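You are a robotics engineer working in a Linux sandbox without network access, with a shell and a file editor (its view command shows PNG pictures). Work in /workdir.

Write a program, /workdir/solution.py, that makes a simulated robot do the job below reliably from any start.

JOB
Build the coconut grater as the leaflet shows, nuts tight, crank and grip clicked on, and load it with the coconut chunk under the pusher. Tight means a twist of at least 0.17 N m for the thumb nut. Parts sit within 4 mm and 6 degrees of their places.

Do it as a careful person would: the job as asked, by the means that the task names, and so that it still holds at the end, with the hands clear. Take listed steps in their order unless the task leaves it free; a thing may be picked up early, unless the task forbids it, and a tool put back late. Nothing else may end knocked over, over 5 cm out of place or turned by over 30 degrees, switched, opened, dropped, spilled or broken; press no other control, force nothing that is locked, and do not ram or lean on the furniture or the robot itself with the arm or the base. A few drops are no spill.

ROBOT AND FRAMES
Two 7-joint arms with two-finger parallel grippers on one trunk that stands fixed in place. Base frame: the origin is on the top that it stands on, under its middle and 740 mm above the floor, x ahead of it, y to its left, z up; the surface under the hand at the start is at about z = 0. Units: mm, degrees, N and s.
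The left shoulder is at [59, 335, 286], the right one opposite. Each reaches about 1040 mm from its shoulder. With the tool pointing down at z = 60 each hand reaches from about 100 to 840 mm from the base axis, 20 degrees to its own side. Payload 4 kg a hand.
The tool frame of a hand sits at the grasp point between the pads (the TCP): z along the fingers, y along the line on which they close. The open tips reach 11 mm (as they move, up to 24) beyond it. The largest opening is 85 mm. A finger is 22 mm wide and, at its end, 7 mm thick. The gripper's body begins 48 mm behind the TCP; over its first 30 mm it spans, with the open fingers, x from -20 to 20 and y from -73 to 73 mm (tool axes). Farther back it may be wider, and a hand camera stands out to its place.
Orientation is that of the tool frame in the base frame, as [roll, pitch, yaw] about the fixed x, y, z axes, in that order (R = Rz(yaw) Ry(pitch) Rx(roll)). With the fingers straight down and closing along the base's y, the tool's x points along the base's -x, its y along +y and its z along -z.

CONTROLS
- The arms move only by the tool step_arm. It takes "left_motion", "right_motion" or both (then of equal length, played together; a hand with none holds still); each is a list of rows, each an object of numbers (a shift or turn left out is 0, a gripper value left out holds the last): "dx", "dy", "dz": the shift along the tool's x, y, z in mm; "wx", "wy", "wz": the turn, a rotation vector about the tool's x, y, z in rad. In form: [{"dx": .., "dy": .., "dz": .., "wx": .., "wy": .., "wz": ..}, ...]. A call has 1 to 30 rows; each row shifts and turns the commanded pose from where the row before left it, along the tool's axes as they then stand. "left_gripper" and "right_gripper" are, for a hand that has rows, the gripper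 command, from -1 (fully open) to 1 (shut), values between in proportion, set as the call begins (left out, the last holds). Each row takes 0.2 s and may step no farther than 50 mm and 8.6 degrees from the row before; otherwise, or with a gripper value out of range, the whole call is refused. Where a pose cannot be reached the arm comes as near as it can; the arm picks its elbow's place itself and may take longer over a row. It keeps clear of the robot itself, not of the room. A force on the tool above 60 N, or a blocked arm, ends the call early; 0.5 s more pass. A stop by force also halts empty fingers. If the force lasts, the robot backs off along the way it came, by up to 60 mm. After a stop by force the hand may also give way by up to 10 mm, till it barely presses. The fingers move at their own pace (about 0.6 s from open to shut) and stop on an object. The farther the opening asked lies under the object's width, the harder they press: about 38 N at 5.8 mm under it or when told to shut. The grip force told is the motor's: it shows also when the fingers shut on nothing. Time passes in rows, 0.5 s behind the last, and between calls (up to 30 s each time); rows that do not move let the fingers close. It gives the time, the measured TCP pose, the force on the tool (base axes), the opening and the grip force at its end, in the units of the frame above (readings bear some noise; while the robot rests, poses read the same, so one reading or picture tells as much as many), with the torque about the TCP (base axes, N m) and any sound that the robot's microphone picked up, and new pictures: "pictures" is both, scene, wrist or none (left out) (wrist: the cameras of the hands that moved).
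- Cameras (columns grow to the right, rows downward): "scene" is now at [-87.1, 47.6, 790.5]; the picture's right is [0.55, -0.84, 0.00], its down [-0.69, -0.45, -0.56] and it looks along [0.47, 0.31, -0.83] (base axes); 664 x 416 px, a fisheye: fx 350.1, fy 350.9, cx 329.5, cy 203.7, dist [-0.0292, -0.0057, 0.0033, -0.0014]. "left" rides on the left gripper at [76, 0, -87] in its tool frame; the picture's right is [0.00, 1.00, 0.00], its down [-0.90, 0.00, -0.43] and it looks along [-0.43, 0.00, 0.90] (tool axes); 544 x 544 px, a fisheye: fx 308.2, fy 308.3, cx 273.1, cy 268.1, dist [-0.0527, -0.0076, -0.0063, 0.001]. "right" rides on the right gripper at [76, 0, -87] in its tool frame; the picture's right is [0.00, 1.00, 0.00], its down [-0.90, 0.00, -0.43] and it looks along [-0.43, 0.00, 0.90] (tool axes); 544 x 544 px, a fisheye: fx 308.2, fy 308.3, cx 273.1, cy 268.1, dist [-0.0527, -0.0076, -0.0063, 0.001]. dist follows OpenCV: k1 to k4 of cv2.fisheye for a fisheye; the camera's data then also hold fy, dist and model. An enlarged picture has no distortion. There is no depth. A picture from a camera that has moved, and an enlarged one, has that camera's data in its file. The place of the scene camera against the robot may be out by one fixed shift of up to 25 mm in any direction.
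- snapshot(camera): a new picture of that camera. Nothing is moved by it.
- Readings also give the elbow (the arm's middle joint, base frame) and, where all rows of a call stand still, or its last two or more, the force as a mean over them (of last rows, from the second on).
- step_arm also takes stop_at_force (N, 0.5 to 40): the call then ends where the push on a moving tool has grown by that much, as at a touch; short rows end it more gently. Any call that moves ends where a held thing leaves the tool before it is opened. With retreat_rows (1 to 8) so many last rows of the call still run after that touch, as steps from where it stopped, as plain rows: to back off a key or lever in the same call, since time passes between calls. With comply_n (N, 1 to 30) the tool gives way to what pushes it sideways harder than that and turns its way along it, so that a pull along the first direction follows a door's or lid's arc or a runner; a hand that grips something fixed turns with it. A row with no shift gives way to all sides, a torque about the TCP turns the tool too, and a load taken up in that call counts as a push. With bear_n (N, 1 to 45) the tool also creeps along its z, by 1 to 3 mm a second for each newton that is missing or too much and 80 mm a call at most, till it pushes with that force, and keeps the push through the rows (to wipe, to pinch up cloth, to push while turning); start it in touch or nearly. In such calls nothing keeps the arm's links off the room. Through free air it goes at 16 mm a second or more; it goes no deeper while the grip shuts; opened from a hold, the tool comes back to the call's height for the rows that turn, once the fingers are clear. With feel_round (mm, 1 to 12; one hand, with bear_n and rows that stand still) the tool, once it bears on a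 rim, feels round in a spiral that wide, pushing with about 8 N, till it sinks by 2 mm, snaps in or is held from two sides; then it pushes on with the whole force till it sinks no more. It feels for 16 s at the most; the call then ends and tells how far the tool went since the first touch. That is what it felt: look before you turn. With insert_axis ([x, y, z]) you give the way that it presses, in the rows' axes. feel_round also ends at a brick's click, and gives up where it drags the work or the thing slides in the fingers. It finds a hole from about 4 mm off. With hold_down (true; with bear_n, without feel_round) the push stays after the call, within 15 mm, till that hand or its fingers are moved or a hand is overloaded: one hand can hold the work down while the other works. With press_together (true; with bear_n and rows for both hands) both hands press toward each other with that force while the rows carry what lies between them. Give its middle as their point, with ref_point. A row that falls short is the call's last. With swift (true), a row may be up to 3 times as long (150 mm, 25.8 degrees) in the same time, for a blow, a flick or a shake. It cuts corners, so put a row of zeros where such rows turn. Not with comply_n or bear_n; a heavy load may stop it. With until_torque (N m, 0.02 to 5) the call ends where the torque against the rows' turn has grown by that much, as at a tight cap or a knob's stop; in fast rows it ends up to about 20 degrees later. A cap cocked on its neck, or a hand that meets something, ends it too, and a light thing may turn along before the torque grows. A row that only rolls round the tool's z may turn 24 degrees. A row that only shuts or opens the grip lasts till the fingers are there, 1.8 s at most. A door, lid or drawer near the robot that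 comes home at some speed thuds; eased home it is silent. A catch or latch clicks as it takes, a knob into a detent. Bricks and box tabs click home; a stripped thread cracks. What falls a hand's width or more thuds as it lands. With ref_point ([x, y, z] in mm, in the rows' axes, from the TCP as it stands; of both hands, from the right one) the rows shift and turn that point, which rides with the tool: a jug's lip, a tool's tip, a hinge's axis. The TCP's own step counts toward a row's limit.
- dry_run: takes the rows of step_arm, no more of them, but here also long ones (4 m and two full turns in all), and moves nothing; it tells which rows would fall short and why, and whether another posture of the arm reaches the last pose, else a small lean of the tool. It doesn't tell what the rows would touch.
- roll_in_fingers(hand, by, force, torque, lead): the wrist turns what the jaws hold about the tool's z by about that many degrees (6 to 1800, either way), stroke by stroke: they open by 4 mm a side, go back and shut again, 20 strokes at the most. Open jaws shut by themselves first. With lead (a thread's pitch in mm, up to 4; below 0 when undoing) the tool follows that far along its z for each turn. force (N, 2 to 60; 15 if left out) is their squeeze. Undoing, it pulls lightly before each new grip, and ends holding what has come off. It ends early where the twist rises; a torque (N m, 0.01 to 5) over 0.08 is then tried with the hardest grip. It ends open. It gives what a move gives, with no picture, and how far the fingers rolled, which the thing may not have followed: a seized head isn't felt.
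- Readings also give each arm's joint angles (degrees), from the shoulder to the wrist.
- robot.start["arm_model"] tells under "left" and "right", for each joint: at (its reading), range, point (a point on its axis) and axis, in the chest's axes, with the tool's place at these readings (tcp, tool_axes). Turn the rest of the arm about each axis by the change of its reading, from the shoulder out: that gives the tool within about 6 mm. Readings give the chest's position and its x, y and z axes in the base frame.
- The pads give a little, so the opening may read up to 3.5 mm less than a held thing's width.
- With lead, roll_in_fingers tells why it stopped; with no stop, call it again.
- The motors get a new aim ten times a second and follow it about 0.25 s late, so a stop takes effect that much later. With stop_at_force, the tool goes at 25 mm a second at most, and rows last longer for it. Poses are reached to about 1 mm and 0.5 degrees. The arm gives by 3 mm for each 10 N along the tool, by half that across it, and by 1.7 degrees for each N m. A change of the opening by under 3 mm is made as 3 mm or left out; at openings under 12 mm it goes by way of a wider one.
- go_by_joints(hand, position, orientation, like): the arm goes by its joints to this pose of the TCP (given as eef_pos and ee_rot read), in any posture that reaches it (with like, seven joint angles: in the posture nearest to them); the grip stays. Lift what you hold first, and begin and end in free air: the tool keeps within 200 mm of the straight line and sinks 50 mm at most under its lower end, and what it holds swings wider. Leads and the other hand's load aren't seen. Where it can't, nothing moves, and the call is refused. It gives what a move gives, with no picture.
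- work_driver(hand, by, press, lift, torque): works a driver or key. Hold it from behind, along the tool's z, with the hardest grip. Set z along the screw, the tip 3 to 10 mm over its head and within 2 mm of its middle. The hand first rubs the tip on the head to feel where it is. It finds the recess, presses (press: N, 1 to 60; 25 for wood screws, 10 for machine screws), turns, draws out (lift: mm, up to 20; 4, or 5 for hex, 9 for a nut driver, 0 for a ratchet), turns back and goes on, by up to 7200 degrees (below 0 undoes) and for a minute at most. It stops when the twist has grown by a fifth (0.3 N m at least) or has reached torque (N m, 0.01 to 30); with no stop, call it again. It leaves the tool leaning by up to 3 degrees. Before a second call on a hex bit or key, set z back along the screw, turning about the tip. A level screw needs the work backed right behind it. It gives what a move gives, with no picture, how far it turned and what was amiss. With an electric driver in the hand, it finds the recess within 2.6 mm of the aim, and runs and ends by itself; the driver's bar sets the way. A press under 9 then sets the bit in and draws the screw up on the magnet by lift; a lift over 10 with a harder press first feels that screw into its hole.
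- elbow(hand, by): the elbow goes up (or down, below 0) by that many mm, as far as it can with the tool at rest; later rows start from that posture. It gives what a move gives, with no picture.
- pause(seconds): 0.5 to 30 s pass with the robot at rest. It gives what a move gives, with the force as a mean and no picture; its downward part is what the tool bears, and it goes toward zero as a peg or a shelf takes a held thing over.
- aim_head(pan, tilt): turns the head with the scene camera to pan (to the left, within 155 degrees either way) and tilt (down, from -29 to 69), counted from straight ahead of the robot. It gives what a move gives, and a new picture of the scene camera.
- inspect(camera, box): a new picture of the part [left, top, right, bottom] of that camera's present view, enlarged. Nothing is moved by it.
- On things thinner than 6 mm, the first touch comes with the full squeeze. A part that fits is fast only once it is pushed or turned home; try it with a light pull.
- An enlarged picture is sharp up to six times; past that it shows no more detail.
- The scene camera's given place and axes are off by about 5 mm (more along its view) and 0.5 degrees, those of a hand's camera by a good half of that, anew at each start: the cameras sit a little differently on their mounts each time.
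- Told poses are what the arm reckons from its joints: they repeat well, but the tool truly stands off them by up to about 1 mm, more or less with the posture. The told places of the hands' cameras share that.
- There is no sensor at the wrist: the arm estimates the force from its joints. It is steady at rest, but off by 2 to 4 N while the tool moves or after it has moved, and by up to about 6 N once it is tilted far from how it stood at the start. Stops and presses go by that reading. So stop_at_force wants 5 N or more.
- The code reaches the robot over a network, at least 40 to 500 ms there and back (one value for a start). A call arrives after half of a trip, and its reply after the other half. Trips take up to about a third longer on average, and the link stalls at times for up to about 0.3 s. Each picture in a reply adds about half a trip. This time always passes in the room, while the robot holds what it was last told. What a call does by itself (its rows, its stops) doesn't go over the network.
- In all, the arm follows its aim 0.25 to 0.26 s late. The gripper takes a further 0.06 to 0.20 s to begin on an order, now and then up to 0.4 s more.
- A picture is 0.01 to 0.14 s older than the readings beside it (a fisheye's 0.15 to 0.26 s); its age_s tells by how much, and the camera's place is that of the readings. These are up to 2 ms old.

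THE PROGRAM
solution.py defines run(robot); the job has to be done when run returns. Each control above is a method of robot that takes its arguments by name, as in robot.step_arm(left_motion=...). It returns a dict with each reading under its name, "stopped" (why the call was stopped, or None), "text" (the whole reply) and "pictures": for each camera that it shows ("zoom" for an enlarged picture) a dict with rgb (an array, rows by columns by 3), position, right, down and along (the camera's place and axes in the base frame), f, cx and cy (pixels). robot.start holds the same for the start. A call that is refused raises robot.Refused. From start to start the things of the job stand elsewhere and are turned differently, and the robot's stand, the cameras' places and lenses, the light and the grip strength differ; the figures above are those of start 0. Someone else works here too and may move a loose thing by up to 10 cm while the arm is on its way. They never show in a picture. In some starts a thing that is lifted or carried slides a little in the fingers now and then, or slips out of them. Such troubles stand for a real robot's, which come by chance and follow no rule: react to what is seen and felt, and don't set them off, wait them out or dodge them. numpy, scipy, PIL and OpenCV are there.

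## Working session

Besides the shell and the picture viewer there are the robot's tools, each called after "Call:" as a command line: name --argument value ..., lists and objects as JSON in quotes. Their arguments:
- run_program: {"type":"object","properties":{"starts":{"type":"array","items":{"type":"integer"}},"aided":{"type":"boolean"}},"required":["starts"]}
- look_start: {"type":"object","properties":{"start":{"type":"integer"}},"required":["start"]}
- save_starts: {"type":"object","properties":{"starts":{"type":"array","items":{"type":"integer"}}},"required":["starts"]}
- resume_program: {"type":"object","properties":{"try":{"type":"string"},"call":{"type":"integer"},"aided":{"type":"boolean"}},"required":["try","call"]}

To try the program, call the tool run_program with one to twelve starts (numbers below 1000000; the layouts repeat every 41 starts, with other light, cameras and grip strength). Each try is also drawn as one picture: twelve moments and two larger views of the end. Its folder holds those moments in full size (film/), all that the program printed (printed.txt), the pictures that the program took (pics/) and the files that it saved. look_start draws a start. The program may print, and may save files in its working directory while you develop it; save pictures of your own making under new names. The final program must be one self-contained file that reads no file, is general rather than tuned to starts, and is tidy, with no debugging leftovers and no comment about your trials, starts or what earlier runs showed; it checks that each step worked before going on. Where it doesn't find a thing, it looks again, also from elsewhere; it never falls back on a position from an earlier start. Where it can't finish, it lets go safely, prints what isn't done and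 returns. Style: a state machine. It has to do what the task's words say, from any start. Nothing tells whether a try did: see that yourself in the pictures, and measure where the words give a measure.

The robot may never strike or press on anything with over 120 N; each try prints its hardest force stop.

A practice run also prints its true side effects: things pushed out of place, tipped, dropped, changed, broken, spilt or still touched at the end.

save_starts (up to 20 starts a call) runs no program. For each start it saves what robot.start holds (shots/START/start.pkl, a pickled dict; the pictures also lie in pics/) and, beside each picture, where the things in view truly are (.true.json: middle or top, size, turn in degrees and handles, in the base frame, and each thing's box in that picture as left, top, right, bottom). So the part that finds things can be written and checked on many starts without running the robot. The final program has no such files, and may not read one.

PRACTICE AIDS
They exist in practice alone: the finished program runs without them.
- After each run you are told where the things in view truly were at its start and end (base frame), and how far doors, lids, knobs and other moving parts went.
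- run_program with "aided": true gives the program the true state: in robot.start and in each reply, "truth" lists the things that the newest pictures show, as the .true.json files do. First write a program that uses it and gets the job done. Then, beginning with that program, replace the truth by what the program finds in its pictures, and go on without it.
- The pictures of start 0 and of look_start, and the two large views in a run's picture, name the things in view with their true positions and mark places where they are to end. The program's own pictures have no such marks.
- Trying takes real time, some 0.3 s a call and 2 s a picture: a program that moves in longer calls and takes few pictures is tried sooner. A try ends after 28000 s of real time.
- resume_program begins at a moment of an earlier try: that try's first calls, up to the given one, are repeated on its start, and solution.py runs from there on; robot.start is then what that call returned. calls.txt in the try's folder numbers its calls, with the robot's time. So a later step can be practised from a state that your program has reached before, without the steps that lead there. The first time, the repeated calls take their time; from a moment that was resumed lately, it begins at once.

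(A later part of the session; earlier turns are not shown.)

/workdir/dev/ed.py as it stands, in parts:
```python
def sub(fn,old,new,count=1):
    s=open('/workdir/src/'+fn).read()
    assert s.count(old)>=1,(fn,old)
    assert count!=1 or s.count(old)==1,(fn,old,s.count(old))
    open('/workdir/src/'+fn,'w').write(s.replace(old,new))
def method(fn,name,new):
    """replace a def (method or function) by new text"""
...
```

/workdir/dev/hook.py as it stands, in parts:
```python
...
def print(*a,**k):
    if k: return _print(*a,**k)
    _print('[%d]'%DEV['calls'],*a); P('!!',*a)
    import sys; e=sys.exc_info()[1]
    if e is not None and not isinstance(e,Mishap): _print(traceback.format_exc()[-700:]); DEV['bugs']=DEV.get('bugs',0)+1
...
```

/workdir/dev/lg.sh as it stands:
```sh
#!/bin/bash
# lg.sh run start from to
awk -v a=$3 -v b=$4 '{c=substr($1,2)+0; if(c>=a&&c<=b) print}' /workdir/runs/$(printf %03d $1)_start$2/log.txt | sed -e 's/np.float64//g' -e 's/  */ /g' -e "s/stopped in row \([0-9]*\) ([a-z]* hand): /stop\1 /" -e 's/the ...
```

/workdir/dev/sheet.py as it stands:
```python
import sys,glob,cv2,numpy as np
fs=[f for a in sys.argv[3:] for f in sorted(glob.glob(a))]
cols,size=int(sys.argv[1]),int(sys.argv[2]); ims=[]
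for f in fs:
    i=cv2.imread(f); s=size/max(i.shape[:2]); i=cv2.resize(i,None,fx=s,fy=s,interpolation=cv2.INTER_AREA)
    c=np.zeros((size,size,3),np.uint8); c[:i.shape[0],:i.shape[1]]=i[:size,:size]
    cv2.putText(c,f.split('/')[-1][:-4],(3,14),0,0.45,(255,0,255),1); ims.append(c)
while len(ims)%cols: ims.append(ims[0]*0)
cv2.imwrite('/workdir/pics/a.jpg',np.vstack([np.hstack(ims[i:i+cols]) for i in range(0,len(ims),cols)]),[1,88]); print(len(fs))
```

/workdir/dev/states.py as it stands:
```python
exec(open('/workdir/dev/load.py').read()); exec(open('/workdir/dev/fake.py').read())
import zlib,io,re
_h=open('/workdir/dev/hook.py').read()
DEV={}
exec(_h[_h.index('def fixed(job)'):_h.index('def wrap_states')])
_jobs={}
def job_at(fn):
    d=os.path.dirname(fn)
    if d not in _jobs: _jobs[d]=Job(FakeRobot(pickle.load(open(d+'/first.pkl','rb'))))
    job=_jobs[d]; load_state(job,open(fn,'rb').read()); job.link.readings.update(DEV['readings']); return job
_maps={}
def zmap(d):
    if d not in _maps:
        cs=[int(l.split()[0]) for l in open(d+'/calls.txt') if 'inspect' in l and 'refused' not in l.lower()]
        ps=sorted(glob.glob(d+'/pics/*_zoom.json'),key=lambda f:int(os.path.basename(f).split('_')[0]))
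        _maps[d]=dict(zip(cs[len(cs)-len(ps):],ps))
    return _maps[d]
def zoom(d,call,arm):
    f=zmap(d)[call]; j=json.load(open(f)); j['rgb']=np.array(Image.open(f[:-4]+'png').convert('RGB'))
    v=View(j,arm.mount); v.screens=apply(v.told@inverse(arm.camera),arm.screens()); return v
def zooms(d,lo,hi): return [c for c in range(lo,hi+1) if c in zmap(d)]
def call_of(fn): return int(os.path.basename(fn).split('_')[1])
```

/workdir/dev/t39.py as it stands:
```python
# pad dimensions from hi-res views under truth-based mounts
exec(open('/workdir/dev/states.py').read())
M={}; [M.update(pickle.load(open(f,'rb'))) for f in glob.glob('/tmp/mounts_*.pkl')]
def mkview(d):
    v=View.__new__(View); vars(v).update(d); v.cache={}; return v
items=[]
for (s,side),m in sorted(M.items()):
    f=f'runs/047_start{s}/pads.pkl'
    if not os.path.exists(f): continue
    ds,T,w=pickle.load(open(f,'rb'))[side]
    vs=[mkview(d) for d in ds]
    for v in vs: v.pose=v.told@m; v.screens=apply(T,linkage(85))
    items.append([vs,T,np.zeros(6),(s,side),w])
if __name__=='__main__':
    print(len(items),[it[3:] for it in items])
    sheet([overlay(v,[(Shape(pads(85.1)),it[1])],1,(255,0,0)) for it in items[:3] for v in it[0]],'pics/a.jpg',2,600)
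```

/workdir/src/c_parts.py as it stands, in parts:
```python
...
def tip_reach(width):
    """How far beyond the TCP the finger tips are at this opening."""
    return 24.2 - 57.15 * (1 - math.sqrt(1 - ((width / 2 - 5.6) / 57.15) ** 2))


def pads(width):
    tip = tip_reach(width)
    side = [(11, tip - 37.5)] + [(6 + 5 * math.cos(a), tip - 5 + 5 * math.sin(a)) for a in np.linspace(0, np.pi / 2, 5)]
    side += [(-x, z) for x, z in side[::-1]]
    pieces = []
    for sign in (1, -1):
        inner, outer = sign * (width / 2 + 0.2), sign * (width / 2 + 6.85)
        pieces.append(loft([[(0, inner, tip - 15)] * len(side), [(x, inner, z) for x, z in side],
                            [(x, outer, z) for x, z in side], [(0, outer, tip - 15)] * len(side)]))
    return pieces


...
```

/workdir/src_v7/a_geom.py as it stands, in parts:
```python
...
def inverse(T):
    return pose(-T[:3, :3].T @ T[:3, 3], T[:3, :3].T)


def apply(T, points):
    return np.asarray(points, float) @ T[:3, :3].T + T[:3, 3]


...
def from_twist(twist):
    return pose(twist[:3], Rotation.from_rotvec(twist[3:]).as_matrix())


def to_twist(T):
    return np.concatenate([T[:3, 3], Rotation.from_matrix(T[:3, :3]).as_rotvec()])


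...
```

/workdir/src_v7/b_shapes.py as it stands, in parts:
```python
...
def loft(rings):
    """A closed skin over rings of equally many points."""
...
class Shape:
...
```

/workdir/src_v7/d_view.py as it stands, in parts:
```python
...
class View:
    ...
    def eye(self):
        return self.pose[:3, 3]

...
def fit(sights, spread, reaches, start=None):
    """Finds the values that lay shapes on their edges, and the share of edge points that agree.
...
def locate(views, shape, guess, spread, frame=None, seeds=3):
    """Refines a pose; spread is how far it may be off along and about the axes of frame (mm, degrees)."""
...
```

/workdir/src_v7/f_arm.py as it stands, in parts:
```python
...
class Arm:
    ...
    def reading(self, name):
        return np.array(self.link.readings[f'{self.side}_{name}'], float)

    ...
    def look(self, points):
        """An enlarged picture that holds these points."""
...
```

View /workdir/pics/a.jpg

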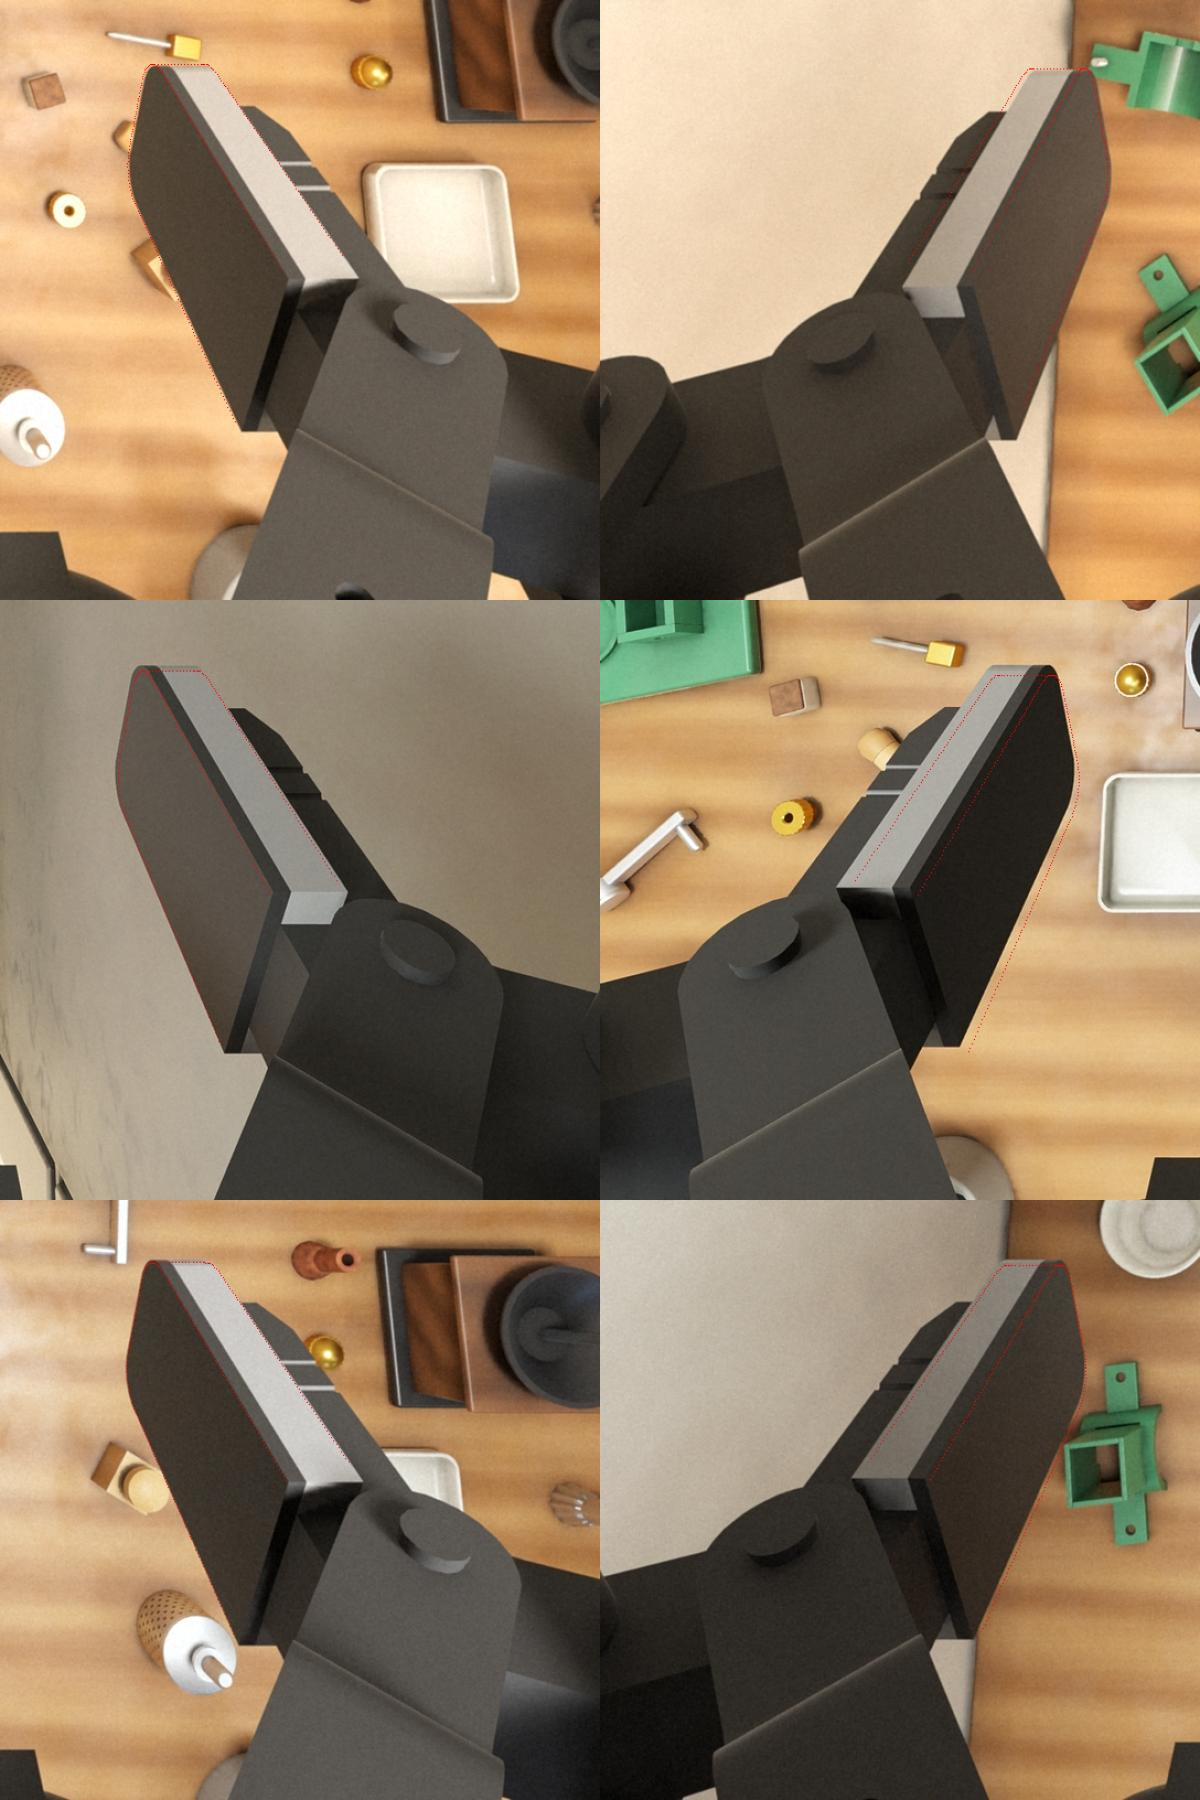

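```bash
cd /workdir && sed -i "s/^if __name__=='__main__':/if 'QUIET' not in globals():/" dev/t39.py && sed -i "1s/.*/QUIET=1; exec(open('\/workdir\/dev\/t39.py').read())/" dev/t40.py && OMP_NUM_THREADS=1 python3 dev/t40.py
```

```text
{'dz': 0.89, 'w': 11.04, 'r': 4.92, 'len': 37.73, 'i': 0.49, 'm': 2.05, 'o': 7.2} 0.9646042
[ 0.01 -0.17  0.    0.03 -0.07 -0.02] [0.79 0.49 0.41 0.07 0.09 0.2 ]
('10', 'left') [-0.96  0.41 -0.08  0.06 -0.02  0.03]
('10', 'right') [ 0.55 -0.36 -0.25  0.1  -0.24  0.46]
('11', 'left') [-0.02 -0.14 -0.25 -0.06 -0.15  0.18]
('11', 'right') [ 0.84  1.03  0.6   0.13 -0.1  -0.03]
('13', 'left') [-0.46 -0.21 -0.26  0.02  0.03  0.15]
('13', 'right') [-0.38 -1.43  0.5  -0.05  0.02  0.14]
('14', 'left') [ 0.71 -0.02 -0.54  0.04 -0.06 -0.11]
('14', 'right') [-0.76 -0.37  0.26  0.11  0.04 -0.07]
('15', 'left') [-0.49 -0.37 -0.21 -0.07 -0.01  0.  ]
('15', 'right') [ 0.25 -0.27  0.62  0.03 -0.07 -0.25]
('22', 'left') [-0.19  0.33  0.35  0.14  0.05 -0.03]
('22', 'right') [-1.55  0.18 -0.67 -0.09 -0.02 -0.23]
('3', 'left') [ 0.24 -0.1   0.51  0.01 -0.04 -0.18]
('3', 'right') [-0.89  0.12 -0.13  0.02 -0.11 -0.16]
('5', 'left') [-0.12 -0.58 -0.59 -0.01 -0.01  0.01]
('5', 'right') [ 0.87 -0.28  0.35 -0.03 -0.15  0.01]
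('6', 'left') [-0.16 -0.38 -0.25  0.1  -0.04 -0.06]
('6', 'right') [ 2.04 -0.88 -0.32  0.1  -0.31 -0.51]
('8', 'left') [-0.07 -0.24 -0.16 -0.01 -0.15  0.16]
('8', 'right') [ 0.64  0.04  0.54  0.06 -0.09  0.06]
```

```bash
cd /workdir && cp -r src src_v8 && python3 - <<'EOF'
exec(open('/workdir/dev/ed.py').read())
sub('c_parts.py',"((width / 2 - 5.6) / 57.15)","((width / 2 - 6.35) / 57.15)")
sub('c_parts.py','''def pads(width):
    tip = tip_reach(width)
    side = [(11, tip - 37.5)] + [(6 + 5 * math.cos(a), tip - 5 + 5 * math.sin(a)) for a in np.linspace(0, np.pi / 2, 5)]
    side += [(-x, z) for x, z in side[::-1]]
    pieces = []
    for sign in (1, -1):
        inner, outer = sign * (width / 2 + 0.2), sign * (width / 2 + 6.85)
        pieces.append(loft([[(0, inner, tip - 15)] * len(side), [(x, inner, z) for x, z in side],
                            [(x, outer, z) for x, z in side], [(0, outer, tip - 15)] * len(side)]))
    return pieces
''','''def pads(width, layers=(0.4, 7.1)):
    """The pads, in slabs between these distances from the opening."""
    tip = tip_reach(width)
    side = [(11, tip - 37.6)] + [(6 + 5 * math.cos(a), tip - 5 + 5 * math.sin(a)) for a in np.linspace(0, np.pi / 2, 6)]
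    side += [(-x, z) for x, z in side[::-1]]
    faces = [sign * (width / 2 + np.array(pair)) for sign in (1, -1) for pair in zip(layers, layers[1:])]
    return [loft([[(0, inner, tip - 15)] * len(side), [(x, inner, z) for x, z in side],
                  [(x, outer, z) for x, z in side], [(0, outer, tip - 15)] * len(side)]) for inner, outer in faces]
''')
EOF
cat dev/ed.py
cat > dev/t41.py <<'EOF'
QUIET=1; exec(open('/workdir/dev/t39.py').read())
rows=[]
for vs,T,_,key,w in items:
    m=M[key]
    for v in vs: v.pose=v.told; v.screens=np.zeros((0,3,3))
    shape=Shape(pads(w,(0.4,1.95,7.1))); v=vs[0]
    t=time.time()
    seen,s0=locate(vs,shape,T,(2.5,2.5,4.5,0,0,0),v.told,seeds=5)
    local=inverse(v.told)@T
    x,s=fit([(u,shape,lambda x:v.told@from_twist(x)@local) for u in vs],(3,3,5,*np.radians([.3]*3)),(0.7,0.5,0.35,0.35),to_twist(inverse(v.told)@seen@inverse(local)))
    mm=inverse(from_twist(x))
    pts=np.array([(0,20,130),(0,0,250),(0,-60,250)]); e=apply(mm,pts)-apply(m,pts)
    f=lambda M:'%s %s'%(to_twist(M)[:3].round(1),np.degrees(to_twist(M)[3:]).round(2))
    print(key,'%.2f %.2f'%(s0,s),f(mm),'truth',f(m),'err',e[0].round(1),e[1].round(1),'%.1fs'%(time.time()-t)); rows.append(np.concatenate([e[0],e[1],np.degrees(to_twist(mm)[3:]),np.degrees(to_twist(m)[3:])]))
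rows=np.array(rows); print(rows.mean(0),rows.std(0)); print([np.corrcoef(rows[:,6+k],rows[:,9+k])[0,1].round(2) for k in range(3)])
EOF
OMP_NUM_THREADS=1 python3 dev/t41.py
```

```text
def sub(fn,old,new,count=1):
    s=open('/workdir/src/'+fn).read()
    assert s.count(old)>=1,(fn,old)
    assert count!=1 or s.count(old)==1,(fn,old,s.count(old))
    open('/workdir/src/'+fn,'w').write(s.replace(old,new))
def method(fn,name,new):
    """replace a def (method or function) by new text"""
    import re
    s=open('/workdir/src/'+fn).read()
    ms=list(re.finditer(r'^( *)def %s\('%name,s,re.M)); assert len(ms)==1,(name,len(ms))
    m=ms[0]; ind=len(m.group(1)); lines=s[m.start():].split('\n'); n=1
    while n<len(lines) and (not lines[n].strip() or len(lines[n])-len(lines[n].lstrip())>ind): n+=1
    while not lines[n-1].strip(): n-=1
    open('/workdir/src/'+fn,'w').write(s[:m.start()]+new.strip('\n')+'\n'+'\n'.join(lines[n:]))
('10', 'left') 0.89 0.90 [-3.4 -2.7 -4. ] [-0.    0.06  0.36] truth [-2.7 -2.  -3.6] [-0.01 -0.03  0.39] err [-0.4 -0.7 -0.4] [-0.2 -0.8 -0.4] 0.2s
('10', 'right') 0.93 0.93 [ 1.9 -1.6 -0.2] [ 0.03  0.12 -0.08] truth [ 2.5 -2.7 -0.4] [-0.3  -0.26  0.32] err [0.4 0.4 0.3] [ 1.  -0.3  0.2] 0.2s
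('11', 'left') 0.93 0.92 [ 0.3  0.1 -0.6] [ 0.14  0.03 -0.13] truth [ 0.3 -0.2 -0.8] [0.01 0.   0.06] err [0.1 0.  0.3] [ 0.1 -0.3  0.2] 0.2s
('11', 'right') 0.95 0.94 [-0.7  3.   3.5] [-0.33 -0.14 -0.25] truth [0.6 1.4 3.7] [-0.58 -0.29 -0.33] err [-1.   1.1 -0.2] [-0.6  0.5 -0.3] 0.2s
('13', 'left') 0.96 0.95 [-0.7 -0.9  4.1] [-0.24 -0.04 -0.12] truth [-0.7 -0.7  4.1] [-0.31 -0.14 -0.  ] err [ 0.2 -0.4  0.1] [ 0.4 -0.6  0. ] 0.2s
('13', 'right') 0.93 0.93 [ 2.1  3.1 -1.4] [-0.04  0.21  0.12] truth [ 0.8  3.2 -0.9] [0.05 0.21 0.29] err [ 1.4  0.1 -0.5] [ 1.3  0.3 -0.5] 0.2s
('14', 'left') 0.92 0.92 [-1.1  0.3 -6.5] [-0.08  0.07  0.16] truth [-1.2 -0.4 -7.1] [-0.15  0.11  0.05] err [0.  0.5 0.7] [-0.   0.4  0.7] 0.3s
('14', 'right') 0.93 0.92 [ 0.5 -1.4 -4. ] [ 0.29 -0.03  0.02] truth [ 0.3 -0.6 -3.5] [ 0.54 -0.13 -0.1 ] err [ 0.4 -0.3 -0.6] [ 0.7  0.2 -0.5] 0.2s
('15', 'left') 0.94 0.93 [-0.  -0.5  3.4] [-0.02 -0.06  0.29] truth [-0.4 -0.1  3.5] [-0.01 -0.04  0.36] err [ 0.3 -0.4 -0.1] [ 0.3 -0.3 -0.1] 0.2s
('15', 'right') 0.98 0.97 [-0.9 -0.7  6. ] [ 0.06 -0.06  0.01] truth [-1.6 -1.5  6.5] [-0.    0.09 -0.24] err [ 0.3  0.6 -0.5] [ 0.1  0.5 -0.6] 0.2s
('22', 'left') 0.86 0.86 [-1.3  2.4 -5.8] [-0.19  0.07  0.1 ] truth [-0.8  2.4 -5.4] [-0.14 -0.06  0.02] err [-0.3  0.1 -0.5] [ 0.   0.3 -0.4] 0.2s
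('22', 'right') 0.96 0.96 [ 3.5 -3.7 -0.4] [ 0.11 -0.16  0.04] truth [ 3.2 -2.2 -0.3] [ 0.11  0.01 -0.12] err [-0.2 -1.5 -0.1] [-0.5 -1.5 -0.1] 0.2s
('3', 'left') 0.89 0.89 [ 0.4 -0.7 -1. ] [ 0.22 -0.26  0.11] truth [ 0.2 -1.1 -0.8] [ 0.33 -0.25 -0.04] err [ 0.1  0.7 -0.3] [ 0.2  0.9 -0.2] 0.2s
('3', 'right') 0.93 0.92 [-1.1  0.5  0. ] [0.19 0.01 0.22] truth [-1.2  1.1  0.2] [0.15 0.07 0.08] err [-0.1 -0.7 -0.2] [-0.2 -0.8 -0.2] 0.2s
('5', 'left') 0.90 0.89 [ 2.4 -1.2  0.9] [ 0.14 -0.03  0.02] truth [ 1.9 -0.9  0.4] [ 0.21 -0.06  0.03] err [ 0.6 -0.2  0.6] [0.6 0.  0.6] 0.2s
('5', 'right') 0.96 0.93 [ 0.6 -0.3  2.6] [-0.21  0.18  0.09] truth [ 0.3 -2.   2.7] [-0.51  0.24  0.12] err [0.3 1.  0. ] [ 0.1  0.3 -0.1] 0.2s
('6', 'left') 0.89 0.89 [-0.2 -1.5  1.5] [0.12 0.04 0.09] truth [-0.5 -1.4  1.4] [ 0.14 -0.04 -0.  ] err [ 0.4 -0.1  0.1] [ 0.6 -0.   0.1] 0.2s
('6', 'right') 0.98 0.97 [-0.4 -0.7  3.6] [ 0.01  0.02 -0.06] truth [-2.1 -3.4  2.8] [-0.46  0.29 -0.66] err [0.9 1.6 1. ] [0.6 0.7 0.8] 0.2s
('8', 'left') 0.92 0.91 [-1.1 -0.3 -5.1] [ 0.09 -0.01 -0.06] truth [-1.1 -0.6 -5.2] [-0.04 -0.1   0.1 ] err [0.2 0.  0.2] [ 0.4 -0.3  0.1] 0.2s
('8', 'right') 0.95 0.95 [-1.3 -0.4  2. ] [ 0.03  0.28 -0.07] truth [-1.2 -1.6  2.2] [-0.07  0.26 -0.08] err [-0.   0.9 -0.2] [ 0.   0.7 -0.2] 0.2s
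[ 0.19  0.14 -0.02  0.25 -0.   -0.04  0.02  0.02  0.04 -0.05 -0.01  0.01] [0.48 0.72 0.41 0.47 0.58 0.38 0.16 0.12 0.15 0.27 0.17 0.24]
[np.float64(0.84), np.float64(0.62), np.float64(0.55)]
```

```bash
cd /workdir && python3 - <<'EOF'
exec(open('/workdir/dev/ed.py').read())
method('f_arm.py','calibrate','''
    def calibrate(self):
        """Finds how the camera sits on the hand from where it sees the open pads, with their rubber faces."""
        width, self.mount = float(self.reading('grip_width')), np.eye(4)
        views = [self.look(apply(self.tool, pad.vertices)) for pad in pads(width)]
        shape, camera = Shape(pads(width, (0.4, 1.95, 7.1))), views[0].told
        for view in views:
            view.screens = np.zeros((0, 3, 3))
        seen, _ = locate(views, shape, self.tool, (2.5, 2.5, 4.5, 0, 0, 0), camera, seeds=5)
        local = inverse(camera) @ self.tool
        sights = [(view, shape, lambda values: camera @ from_twist(values) @ local) for view in views]
        error, score = fit(sights, (3, 3, 5, 0.005, 0.005, 0.005), (0.7, 0.5, 0.35, 0.35),
                           to_twist(inverse(camera) @ seen @ inverse(local)))
        if score > 0.6:
            self.mount = inverse(from_twist(error))
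        return score > 0.6
''')
EOF
dev/lg.sh 45 2 0 2000 | grep -v "lag\|merit" | awk '/APPROACH drum cradle/{f=1} f' | head -120
```

```text
[160 418s] APPROACH drum cradle 
[161 422s] GRASP drum cradle right 2.0 [-0.25, 0.06, -0.97]
[163 424s] locate cradle 0.50 d[ 2.9 -1.1 0.2] r[ 0. 0. -0.5] err[ 4.5 -1.3 0.5] y75.0 t0 #71
[165 426s] locate cradle 0.39 d[1.6 0.1 0.2] r[0. 0. 1.] err[ 6.1 -1.2 0.8] y75.0 t0 #72
[165 426s] !! grasp: the drum cradle is not where it was
[165 426s] RECOVER drum cradle 
[167 430s] step right 12 {'t_force': 25} [128.5, 183.9, 136.6] F [-0.5, -0.1, -2.8] w 72.0 0.0 
[167 430s] CHOOSE 
[167 430s] SEARCH 
[170 433s] blob [104. 189.] 956 cradle 0.91 err[ 0.2 -1.9 0.1] y75.0 t0 #73
[170 433s] CHOOSE 
[170 433s] STUDY 
[173 443s] locate cradle 0.49 d[3.1 1. 0.3] r[ 0. 0. -0.1] err[ 3.3 -0.9 0.4] y75.0 t0 #74
[173 443s] locate cradle 0.46 d[-1.6 0.4 0.1] r[ 0. 0. -0.1] err[ 1.7 -0.6 0.5] y75.0 t0 #75
[173 443s] preference 88
[176 455s] go left dq 58 off 4.2 [ -5. -7. -3. 99. -11. 82. -58.] [358.8, 281.4, 388.9] []
[177 459s] go left dq 60 off 5.6 [ -8. 1. -5. 130. -21. 71. -118.] [203.3, 232.1, 226.9] []
[178 459s] locate cradle 0.87 d[-1.8 0.8 0.5] r[0. 0. 0.1] err[ 1.4 -0.2 0.8] y75.0 t0 #76
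[178 459s] locate cradle 0.69 d[0.1 0.1 0.2] r[ 0. 0. -0.] err[ 1.5 -0.1 1.1] y75.0 t0 #77
[178 459s] preference 82
[178 459s] CHOOSE 
[178 459s] APPROACH drum cradle 
[183 475s] GRASP drum cradle right 3.4 [-0.25, 0.07, -0.97]
[185 476s] locate cradle 0.54 d[-5.2 0.9 0.3] r[0. 0. 0.] err[-3.8 0.8 1.1] y75.0 t0 #78
[187 478s] locate cradle 0.39 d[ 1.9 -0.3 0. ] r[0. 0. 0.] err[-1.9 0.5 1.2] y75.0 t0 #79
[187 478s] !! grasp: the drum cradle is not where it was
[187 478s] RECOVER drum cradle 
[189 482s] step right 13 {'t_force': 25} [128.6, 183.9, 138.3] F [-1.8, -0.7, -0.6] w 72.0 0.2 
[189 482s] CHOOSE 
[189 482s] SEARCH 
[193 491s] blob [104. 189.] 943 cradle 0.89 err[ 1.5 -2.4 0.1] y75.0 t0 #80
[193 491s] CHOOSE 
[193 491s] STUDY 
[196 501s] locate cradle 0.57 d[1.9 1.8 0.3] r[ 0. 0. -0.] err[ 3.4 -0.6 0.4] y75.0 t0 #81
[196 501s] locate cradle 0.43 d[-1.5 0.3 0.1] r[ 0. 0. -0.1] err[ 1.9 -0.3 0.5] y75.0 t0 #82
[196 501s] preference 104
[199 514s] go left dq 58 off 4.2 [ -5. -7. -3. 99. -10. 82. -58.] [358.9, 280.9, 388.0] []
[200 518s] go left dq 60 off 5.3 [ -7. 2. -4. 130. -21. 71. -118.] [205.1, 231.8, 227.2] []
[201 518s] locate cradle 0.87 d[-0.7 0.2 0. ] r[0. 0. 0.1] err[ 2.7 -0.5 0.4] y75.0 t0 #83
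[201 518s] locate cradle 0.70 d[0. 0. 0.] r[ 0. 0. -0.] err[ 2.7 -0.4 0.4] y75.0 t0 #84
[201 518s] preference 83
[201 518s] CHOOSE 
[201 518s] APPROACH drum cradle 
[206 534s] GRASP drum cradle right 4.1 [0.01, -0.0, -1.0]
[208 535s] locate cradle 0.53 d[-4.6 0.3 0.2] r[0. 0. 0.] err[-1.9 -0.2 0.6] y75.0 t0 #85
[210 537s] locate cradle 0.45 d[ 0.3 -0.6 0. ] r[ 0. 0. -0.3] err[-1.6 -0.8 0.6] y75.0 t0 #86
[211 540s] step right 9 {'t_force': 10} [103.7, 188.9, 35.0] F [-2.6, 0.2, 0.3] w 72.0 0.0 
[212 541s] step right 3 {'gripper': 1.0} [103.9, 189.1, 35.4] F [-3.6, -0.8, -0.5] w 55.9 35.5 
[212 541s] LIFT drum cradle 
[214 546s] CARRY drum cradle 
[215 546s] locate cradle 0.42 d[-0.6 0.6 0.6] r[-0.2 0.2 -0.2] err[-2.4 1.5 1.6] y75.0 t0 #87
[215 546s] locate cradle 0.84 d[ 0.9 -0.3 4.5] r[ 0.1 0.5 -0.1] err[-0.8 0.3 5.6] y75.0 t0 #88
[217 559s] SET_DOWN drum cradle right 7.2 [-0.65, -0.01, -0.76]
[218 559s] locate cradle 0.71 d[-0.3 -0.2 0.3] r[0. 0.3 0. ] err[2.5 0.8 4.8] y91.0 t40 #89
[220 564s] step right 8 {'t_force': 7} [167.6, -89.0, 39.3] F [-0.7, 0.2, 1.4] w 55.9 35.5 ['stop8 force
[225 570s] locate cradle 0.51 d[2.8 1.5 0.1] r[-0. 0. -0.3] err[ 4.8 0.3 -0.7] y90.0 t41 #90
[225 570s] CHOOSE 
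[225 570s] APPROACH drum cradle 
[226 571s] GRASP drum cradle right 1.0 [-0.65, 0.01, -0.76]
[228 572s] locate cradle 0.48 d[-0. 0.1 0.1] r[-0. 0. -0.] err[ 4.8 0.4 -0.5] y90.0 t41 #91
[228 572s] !! grasp: the drum cradle is not where it was
[228 572s] RECOVER drum cradle 
[230 574s] step right 1 {'t_force': 25} [242.5, -89.2, 116.2] F [-2.0, 1.0, 0.4] w 72.3 0.1 
[230 574s] CHOOSE 
[230 574s] SEARCH 
[234 583s] blob [173. -89.] 833 cradle 0.83 err[ 0.7 -0.7 -0.6] y90.0 t41 #92
[235 583s] blob [ 205. -305.] 520 none #93
[235 583s] CHOOSE 
[235 583s] STUDY 
[236 591s] go right dq 52 off 4.8 [ 8. 5. -16. 111. -17. 80. 46.] [238.8, -149.8, 284.6] []
[238 594s] locate cradle 0.38 d[-3.1 2.8 0.1] r[ 0. -0. -0.9] err[-2.4 1.8 -0.5] y90.0 t41 #94
[238 594s] locate cradle 0.38 d[-2.6 2. 0.1] r[-0. 0. -2.4] err[-2. 0.4 -0.5] y90.0 t41 #95
[238 594s] locate cradle 0.37 d[-2.6 2. 0.1] r[ 0. -0. -2.5] err[-1.9 0.4 -0.5] y90.0 t41 #96
[238 594s] preference 15
[240 597s] locate cradle 0.47 d[-1.8 0. 0.1] r[-0. 0. -0.1] err[-1.1 -0.6 -0.5] y90.0 t41 #97
[240 597s] locate cradle 0.37 d[ 0.1 -0.1 0.1] r[-0. 0. 0.1] err[-1.1 -0.7 -0.4] y90.0 t41 #98
[240 597s] preference 84
[242 599s] locate cradle 0.49 d[ 0.1 -0. 0.2] r[-0. -0. 0.1] err[-1. -0.6 -0.3] y90.0 t41 #99
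[242 599s] locate cradle 0.39 d[ 0.1 -0.1 0.1] r[-0. -0. 0.1] err[-0.9 -0.7 -0.1] y90.0 t41 #100
[242 599s] preference 87
[242 599s] CHOOSE 
[242 599s] SEARCH 
[246 606s] blob [173. -89.] 826 cradle 0.88 err[ 0.7 -0.7 -0.6] y90.0 t41 #101
[247 606s] blob [ 211. -302.] 556 none #102
[252 622s] blob [169. -63.] 1214 cradle 0.65 err[ 2.1 3.4 -0.7] y90.0 t41 #103
[253 622s] blob [ 217. -289.] 1051 none #104
[258 641s] blob [ 213. -312.] 1464 none #105
[259 641s] blob [171. -79.] 945 cradle 0.67 err[ 1.5 1.6 -0.7] y90.0 t41 #106
[260 641s] blob [ 334. -272.] 113 none #107
[263 647s] blob [ 170. -105.] 906 cradle 0.91 err[ 0.4 -3.4 -0.6] y90.0 t41 #108
[266 654s] blob [ 342. -421.] 3028 none #109
[267 654s] blob [ 199. -312.] 1544 none #110
[268 654s] blob [ 399. -273.] 135 none #111
[269 654s] blob [ 328. -272.] 108 none #112
[270 654s] blob [491. -52.] 20 none #113
[273 661s] go right dq 58 off 5.3 [27. 6. 4. 88. -1. 85. -7.] [392.3, -183.1, 374.5] []
[277 669s] blob [ 369. -365.] 2663 none #114
[278 669s] blob [ 215. -297.] 1515 none #115
[279 669s] blob [ 346. -506.] 352 none #116
[280 669s] blob [ 224. -449.] 138 none #117
[281 672s] go right dq 33 off 4.6 [ 5. -7. -9. 98. 6. 90. -92.] [315.4, -300.1, 386.5] []
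[288 687s] blob [ 295. -341.] 4377 none #118
[289 687s] blob [ 334. -507.] 305 none #119
[290 687s] blob [ 210. -452.] 215 none #120
[291 692s] go right dq 65 off 5.1 [ -7. -0. -4. 74. 2. 90. -65.] [443.2, -357.1, 493.7] []
[295 699s] blob [550. 345.] 8 none #121
[300 708s] blob [ 216. -302.] 1496 none #122
[301 708s] blob [171. -51.] 1468 cradle 0.68 err[ 3.3 6.9 -0.7] y90.0 t41 #123
[302 708s] blob [ 337. -268.] 118 none #124
[305 716s] blob [172. -80.] 896 cradle 0.81 err[-0.6 0.9 -0.5] y90.0 t41 #125
[306 716s] blob [219. 153.] 11 none #126
[309 722s] blob [ 281. -329.] 3531 none #127
[310 722s] blob [ 329. -267.] 111 none #128
[311 722s] blob [496. -39.] 25 none #129
[314 726s] blob [302. 259.] 39 none #130
[317 730s] blob [ 377. -353.] 3570 none #131
[318 730s] blob [ 213. -295.] 1613 none #132
[319 730s] blob [ 345. -505.] 339 none #133
[320 730s] blob [ 223. -448.] 150 none #134
[321 735s] go right dq 63 off 4.0 [ 8. -5. 10. 106. -5. 78. 8.] [339.5, -309.9, 334.7] []
```

```bash
cd /workdir && python3 dev/sheet.py 3 560 runs/045_start2/L07[12]* runs/045_start2/L074* runs/045_start2/L078* runs/045_start2/L087* runs/045_start2/L088*; grep -n "calibrat\|locate group" runs/045_start2/log.txt | head
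```

```text
6
2:[8 18s]   locate group 0.83 d[-1.4 -2.  -0.5] r[-0.  0.  0.]  #1
3:[9 18s]   locate group 0.63 d[ 2.  -0.4  2.4] r[ 0. -0.  0.]  #2
```

View /workdir/pics/a.jpg

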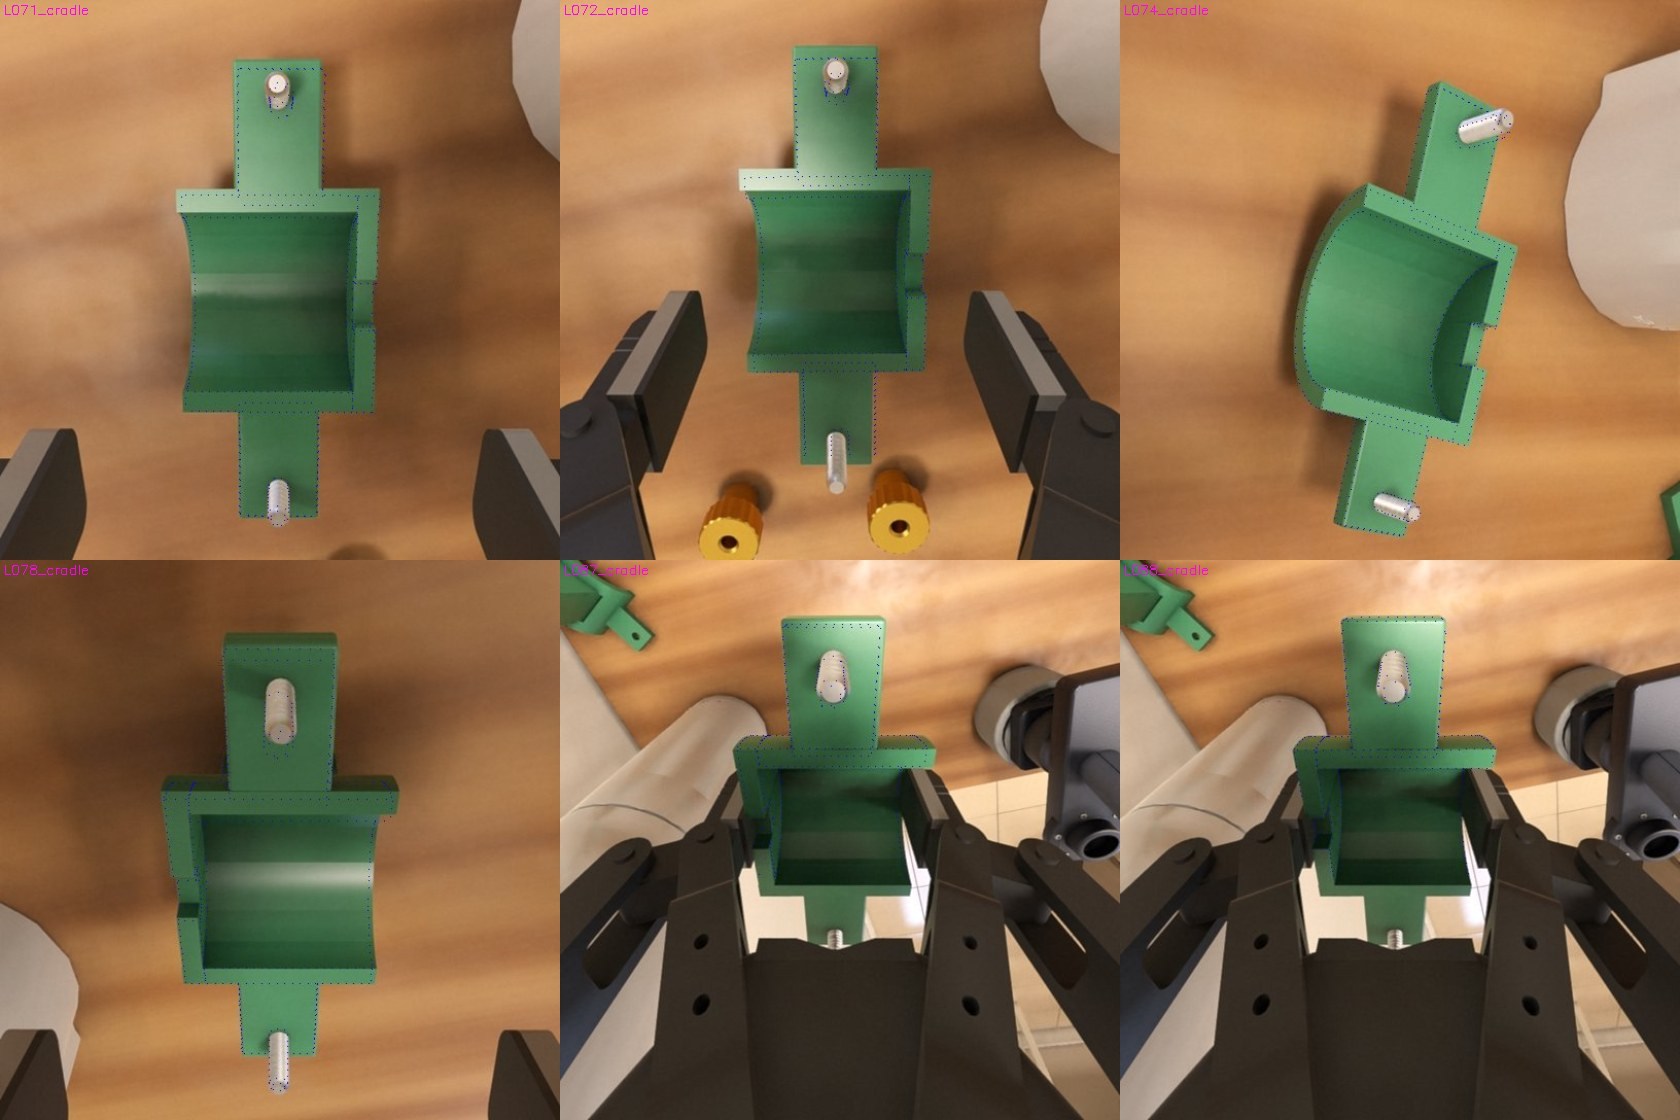

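```bash
cd /workdir && dev/lg.sh 45 16 0 2000 150 | grep -v "lag\|merit" | grep -v "none #" | awk '/APPROACH catch bowl/{f=1} f' | head -70; head -4 runs/045_start16/log.txt
```

```text
[103 362s] APPROACH catch bowl 
[105 373s] GRASP catch bowl left 1.0 [-0.15, 0.09, -0.98]
[107 375s] locate bowl 0.42 d[-5.4 -1.4 -0.1] r[0. 0. 0.] err[-3.7 2. -0.1] y-9.0 t0 #59
[109 377s] locate bowl 0.42 d[ 1.8 -0. -0. ] r[0. 0. 0.] err[-1.9 2. -0.1] y-9.0 t0 #60
[110 380s] step left 9 {'t_force': 10} [465.8, 473.9, 50.5] F [1.3, -0.6, 1.2] w 21.6 0.1 
[111 381s] step left 3 {'gripper': 1.0} [465.5, 473.9, 50.3] F [1.0, -0.6, 1.0] w 4.5 26.2 
[111 381s] LIFT catch bowl 
[113 386s] CARRY catch bowl 
[114 386s] locate bowl 0.29 d[-0.9 -1. 0.5] r[0.2 0.3 0.4] err[-2.2 0. -0.5] y-11.0 t0 #61
[114 386s] locate bowl 0.62 d[2.2 2.4 7.2] r[-0.3 -0.1 -0.1] err[0.7 3.6 6.2] y-11.0 t0 #62
[115 388s] SET_DOWN catch bowl left 6.1 [-0.15, 0.1, -0.98]
[116 388s] locate bowl 0.60 d[-0.5 -0.2 0.2] r[-0.1 -0. 0.1] err[0.8 3.7 6.7] y-11.0 t0 #63
[118 393s] step left 8 {'t_force': 7} [457.6, 444.8, 49.8] F [2.6, 0.0, 2.9] w 4.5 26.7 ['stop8 force
[123 400s] locate bowl 0.45 d[-5.3 -0.1 0.2] r[0. 0. 0.] err[-4.3 2.9 0.4] y-10.0 t0 #64
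[123 400s] CHOOSE 
[123 400s] APPROACH catch bowl 
[124 402s] GRASP catch bowl left 0.3 [-0.15, 0.09, -0.98]
[126 403s] locate bowl 0.43 d[ 0.6 0.1 -0.2] r[0. 0. 0.] err[-3.7 3. 0.2] y-10.0 t0 #65
[128 405s] locate bowl 0.37 d[ 1.7 0. -0. ] r[0. 0. 0.] err[-2. 3. 0.2] y-10.0 t0 #66
[129 408s] step left 9 {'t_force': 10} [456.8, 446.4, 49.8] F [3.3, 0.7, 1.0] w 21.9 0.1 
[130 410s] step left 3 {'gripper': 1.0} [456.9, 446.0, 49.6] F [2.8, 0.7, 0.9] w 4.5 26.2 
[130 410s] LIFT catch bowl 
[132 414s] CARRY catch bowl 
[133 414s] locate bowl 0.28 d[-1.1 -1.3 0.6] r[0.3 0.2 0.5] err[-2.4 0.4 0.7] y-12.0 t0 #67
[133 414s] locate bowl 0.61 d[2. 1.6 6.9] r[-0.4 -0.2 0. ] err[0.5 3.6 7.1] y-12.0 t0 #68
[134 417s] SET_DOWN catch bowl left 6.1 [-0.16, 0.09, -0.98]
[135 417s] locate bowl 0.62 d[-0.1 -0.1 -0.1] r[-0.2 -0.1 -0. ] err[0.8 3. 6.8] y-12.0 t0 #69
[137 422s] step left 8 {'t_force': 7} [458.6, 444.4, 49.3] F [0.3, -0.5, 2.8] w 4.5 25.9 ['stop8 force
[142 428s] locate bowl 0.44 d[-4.4 0. 0.1] r[0. 0. 0.] err[-4.4 3. 0.4] y-12.0 t0 #70
[142 428s] CHOOSE 
[142 428s] APPROACH catch bowl 
[143 430s] GRASP catch bowl left 0.3 [-0.15, 0.09, -0.98]
[145 431s] locate bowl 0.43 d[ 0.6 -0.1 -0.2] r[0. 0. 0.] err[-3.8 3. 0.1] y-12.0 t0 #71
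[147 433s] locate bowl 0.39 d[ 1.8 -0.1 0. ] r[0. 0. 0.] err[-2. 2.9 0.2] y-12.0 t0 #72
[148 436s] step left 9 {'t_force': 10} [457.7, 447.1, 50.2] F [1.7, 0.2, 2.3] w 21.9 0.1 
[149 438s] step left 3 {'gripper': 1.0} [457.9, 447.1, 50.4] F [1.8, 0.4, 2.8] w 3.6 25.3 
[149 438s] LIFT catch bowl 
[151 441s] step left 8 {} [458.4, 447.0, 167.9] F [2.6, 0.3, 0.1] w 0.0 23.6 ['stop4 the held thing left the tool; the commanded pose is now the ']
[151 441s] !! lift: the left arm did not get through
[151 441s] RECOVER catch bowl 
[153 445s] step left 9 {'t_force': 25} [457.6, 446.4, 209.7] F [1.8, -0.3, -1.4] w 21.9 0.0 
[153 445s] CHOOSE 
[153 445s] SEARCH 
[156 448s] blob [453. 465.] 1023 bowl 0.73 err[-2.9 2.3 0.1] y-8.0 t0 #73
[158 448s] CHOOSE 
[158 448s] STUDY 
[160 453s] locate bowl 0.46 d[5.2 1. 0.1] r[0. 0. 0.] err[2.3 3.3 0.1] y-8.0 t0 #76
[163 462s] locate bowl 0.27 d[-0.1 -6.4 -0.1] r[0. 0. 0.] err[ 2.2 -3.2 0.1] y-8.0 t0 #77
[163 462s] CHOOSE 
[163 462s] APPROACH catch bowl 
[164 465s] GRASP catch bowl left 0.5 [-0.15, 0.08, -0.98]
[166 466s] locate bowl 0.38 d[-1.6 -6. -0. ] r[0. 0. 0.] err[ 0.7 -2.7 0.1] y-8.0 t0 #78
[166 466s] !! grasp: the catch bowl is not where it was
[166 466s] RECOVER catch bowl 
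[168 469s] step left 1 {'t_force': 25} [506.5, 432.4, 154.0] F [0.7, -1.0, 0.8] w 21.9 0.1 
[168 469s] CHOOSE 
[168 469s] SEARCH 
[171 480s] go left dq 54 off 5.0 [ -5. 2. 6. 98. 4. 75. -36.] [406.5, 409.7, 345.4] []
[173 480s] blob [454. 468.] 1016 bowl 0.73 err[1.4 3.5 0.1] y-8.0 t0 #79
[176 480s] CHOOSE 
[176 480s] STUDY 
[179 485s] locate bowl 0.46 d[ 1.1 -0.3 0.1] r[0. 0. 0.] err[2.4 3.2 0.2] y-8.0 t0 #83
[182 494s] locate bowl 0.29 d[ 0.5 -6.2 -0.1] r[0. 0. 0.] err[ 3. -3. 0.2] y-8.0 t0 #84
[182 494s] CHOOSE 
[182 494s] APPROACH catch bowl 
[184 504s] GRASP catch bowl left 0.6 [-0.09, 0.15, -0.98]
[186 505s] locate bowl 0.44 d[-4.2 0.7 0.1] r[0. 0. 0.] err[-1.8 3.9 0.3] y-8.0 t0 #85
[188 508s] locate bowl 0.35 d[-0.1 -1. 0.3] r[0. 0. 0.] err[-1.8 3. 0.6] y-8.0 t0 #86
[189 510s] step left 9 {'t_force': 10} [470.9, 425.4, 50.0] F [2.2, -0.5, 1.7] w 21.9 0.1 
[190 512s] step left 3 {'gripper': 1.0} [471.0, 425.4, 50.1] F [2.4, -0.3, 1.9] w 5.1 26.9 
[0 0s] START  
[1 5s]   go left dq 73 off 6.2 [  6.  -4.  21.  80.  -1.  87. -74.] [418.1, 423.7, 486.1] []
[6 18s]   locate group 0.66 d[-0.4 -2.2  0.6] r[-0.  0.  0.]  #1
[7 18s]   locate group 0.85 d[ 0.2  0.4 -1.1] r[0.1 0.  0.1]  #2
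```

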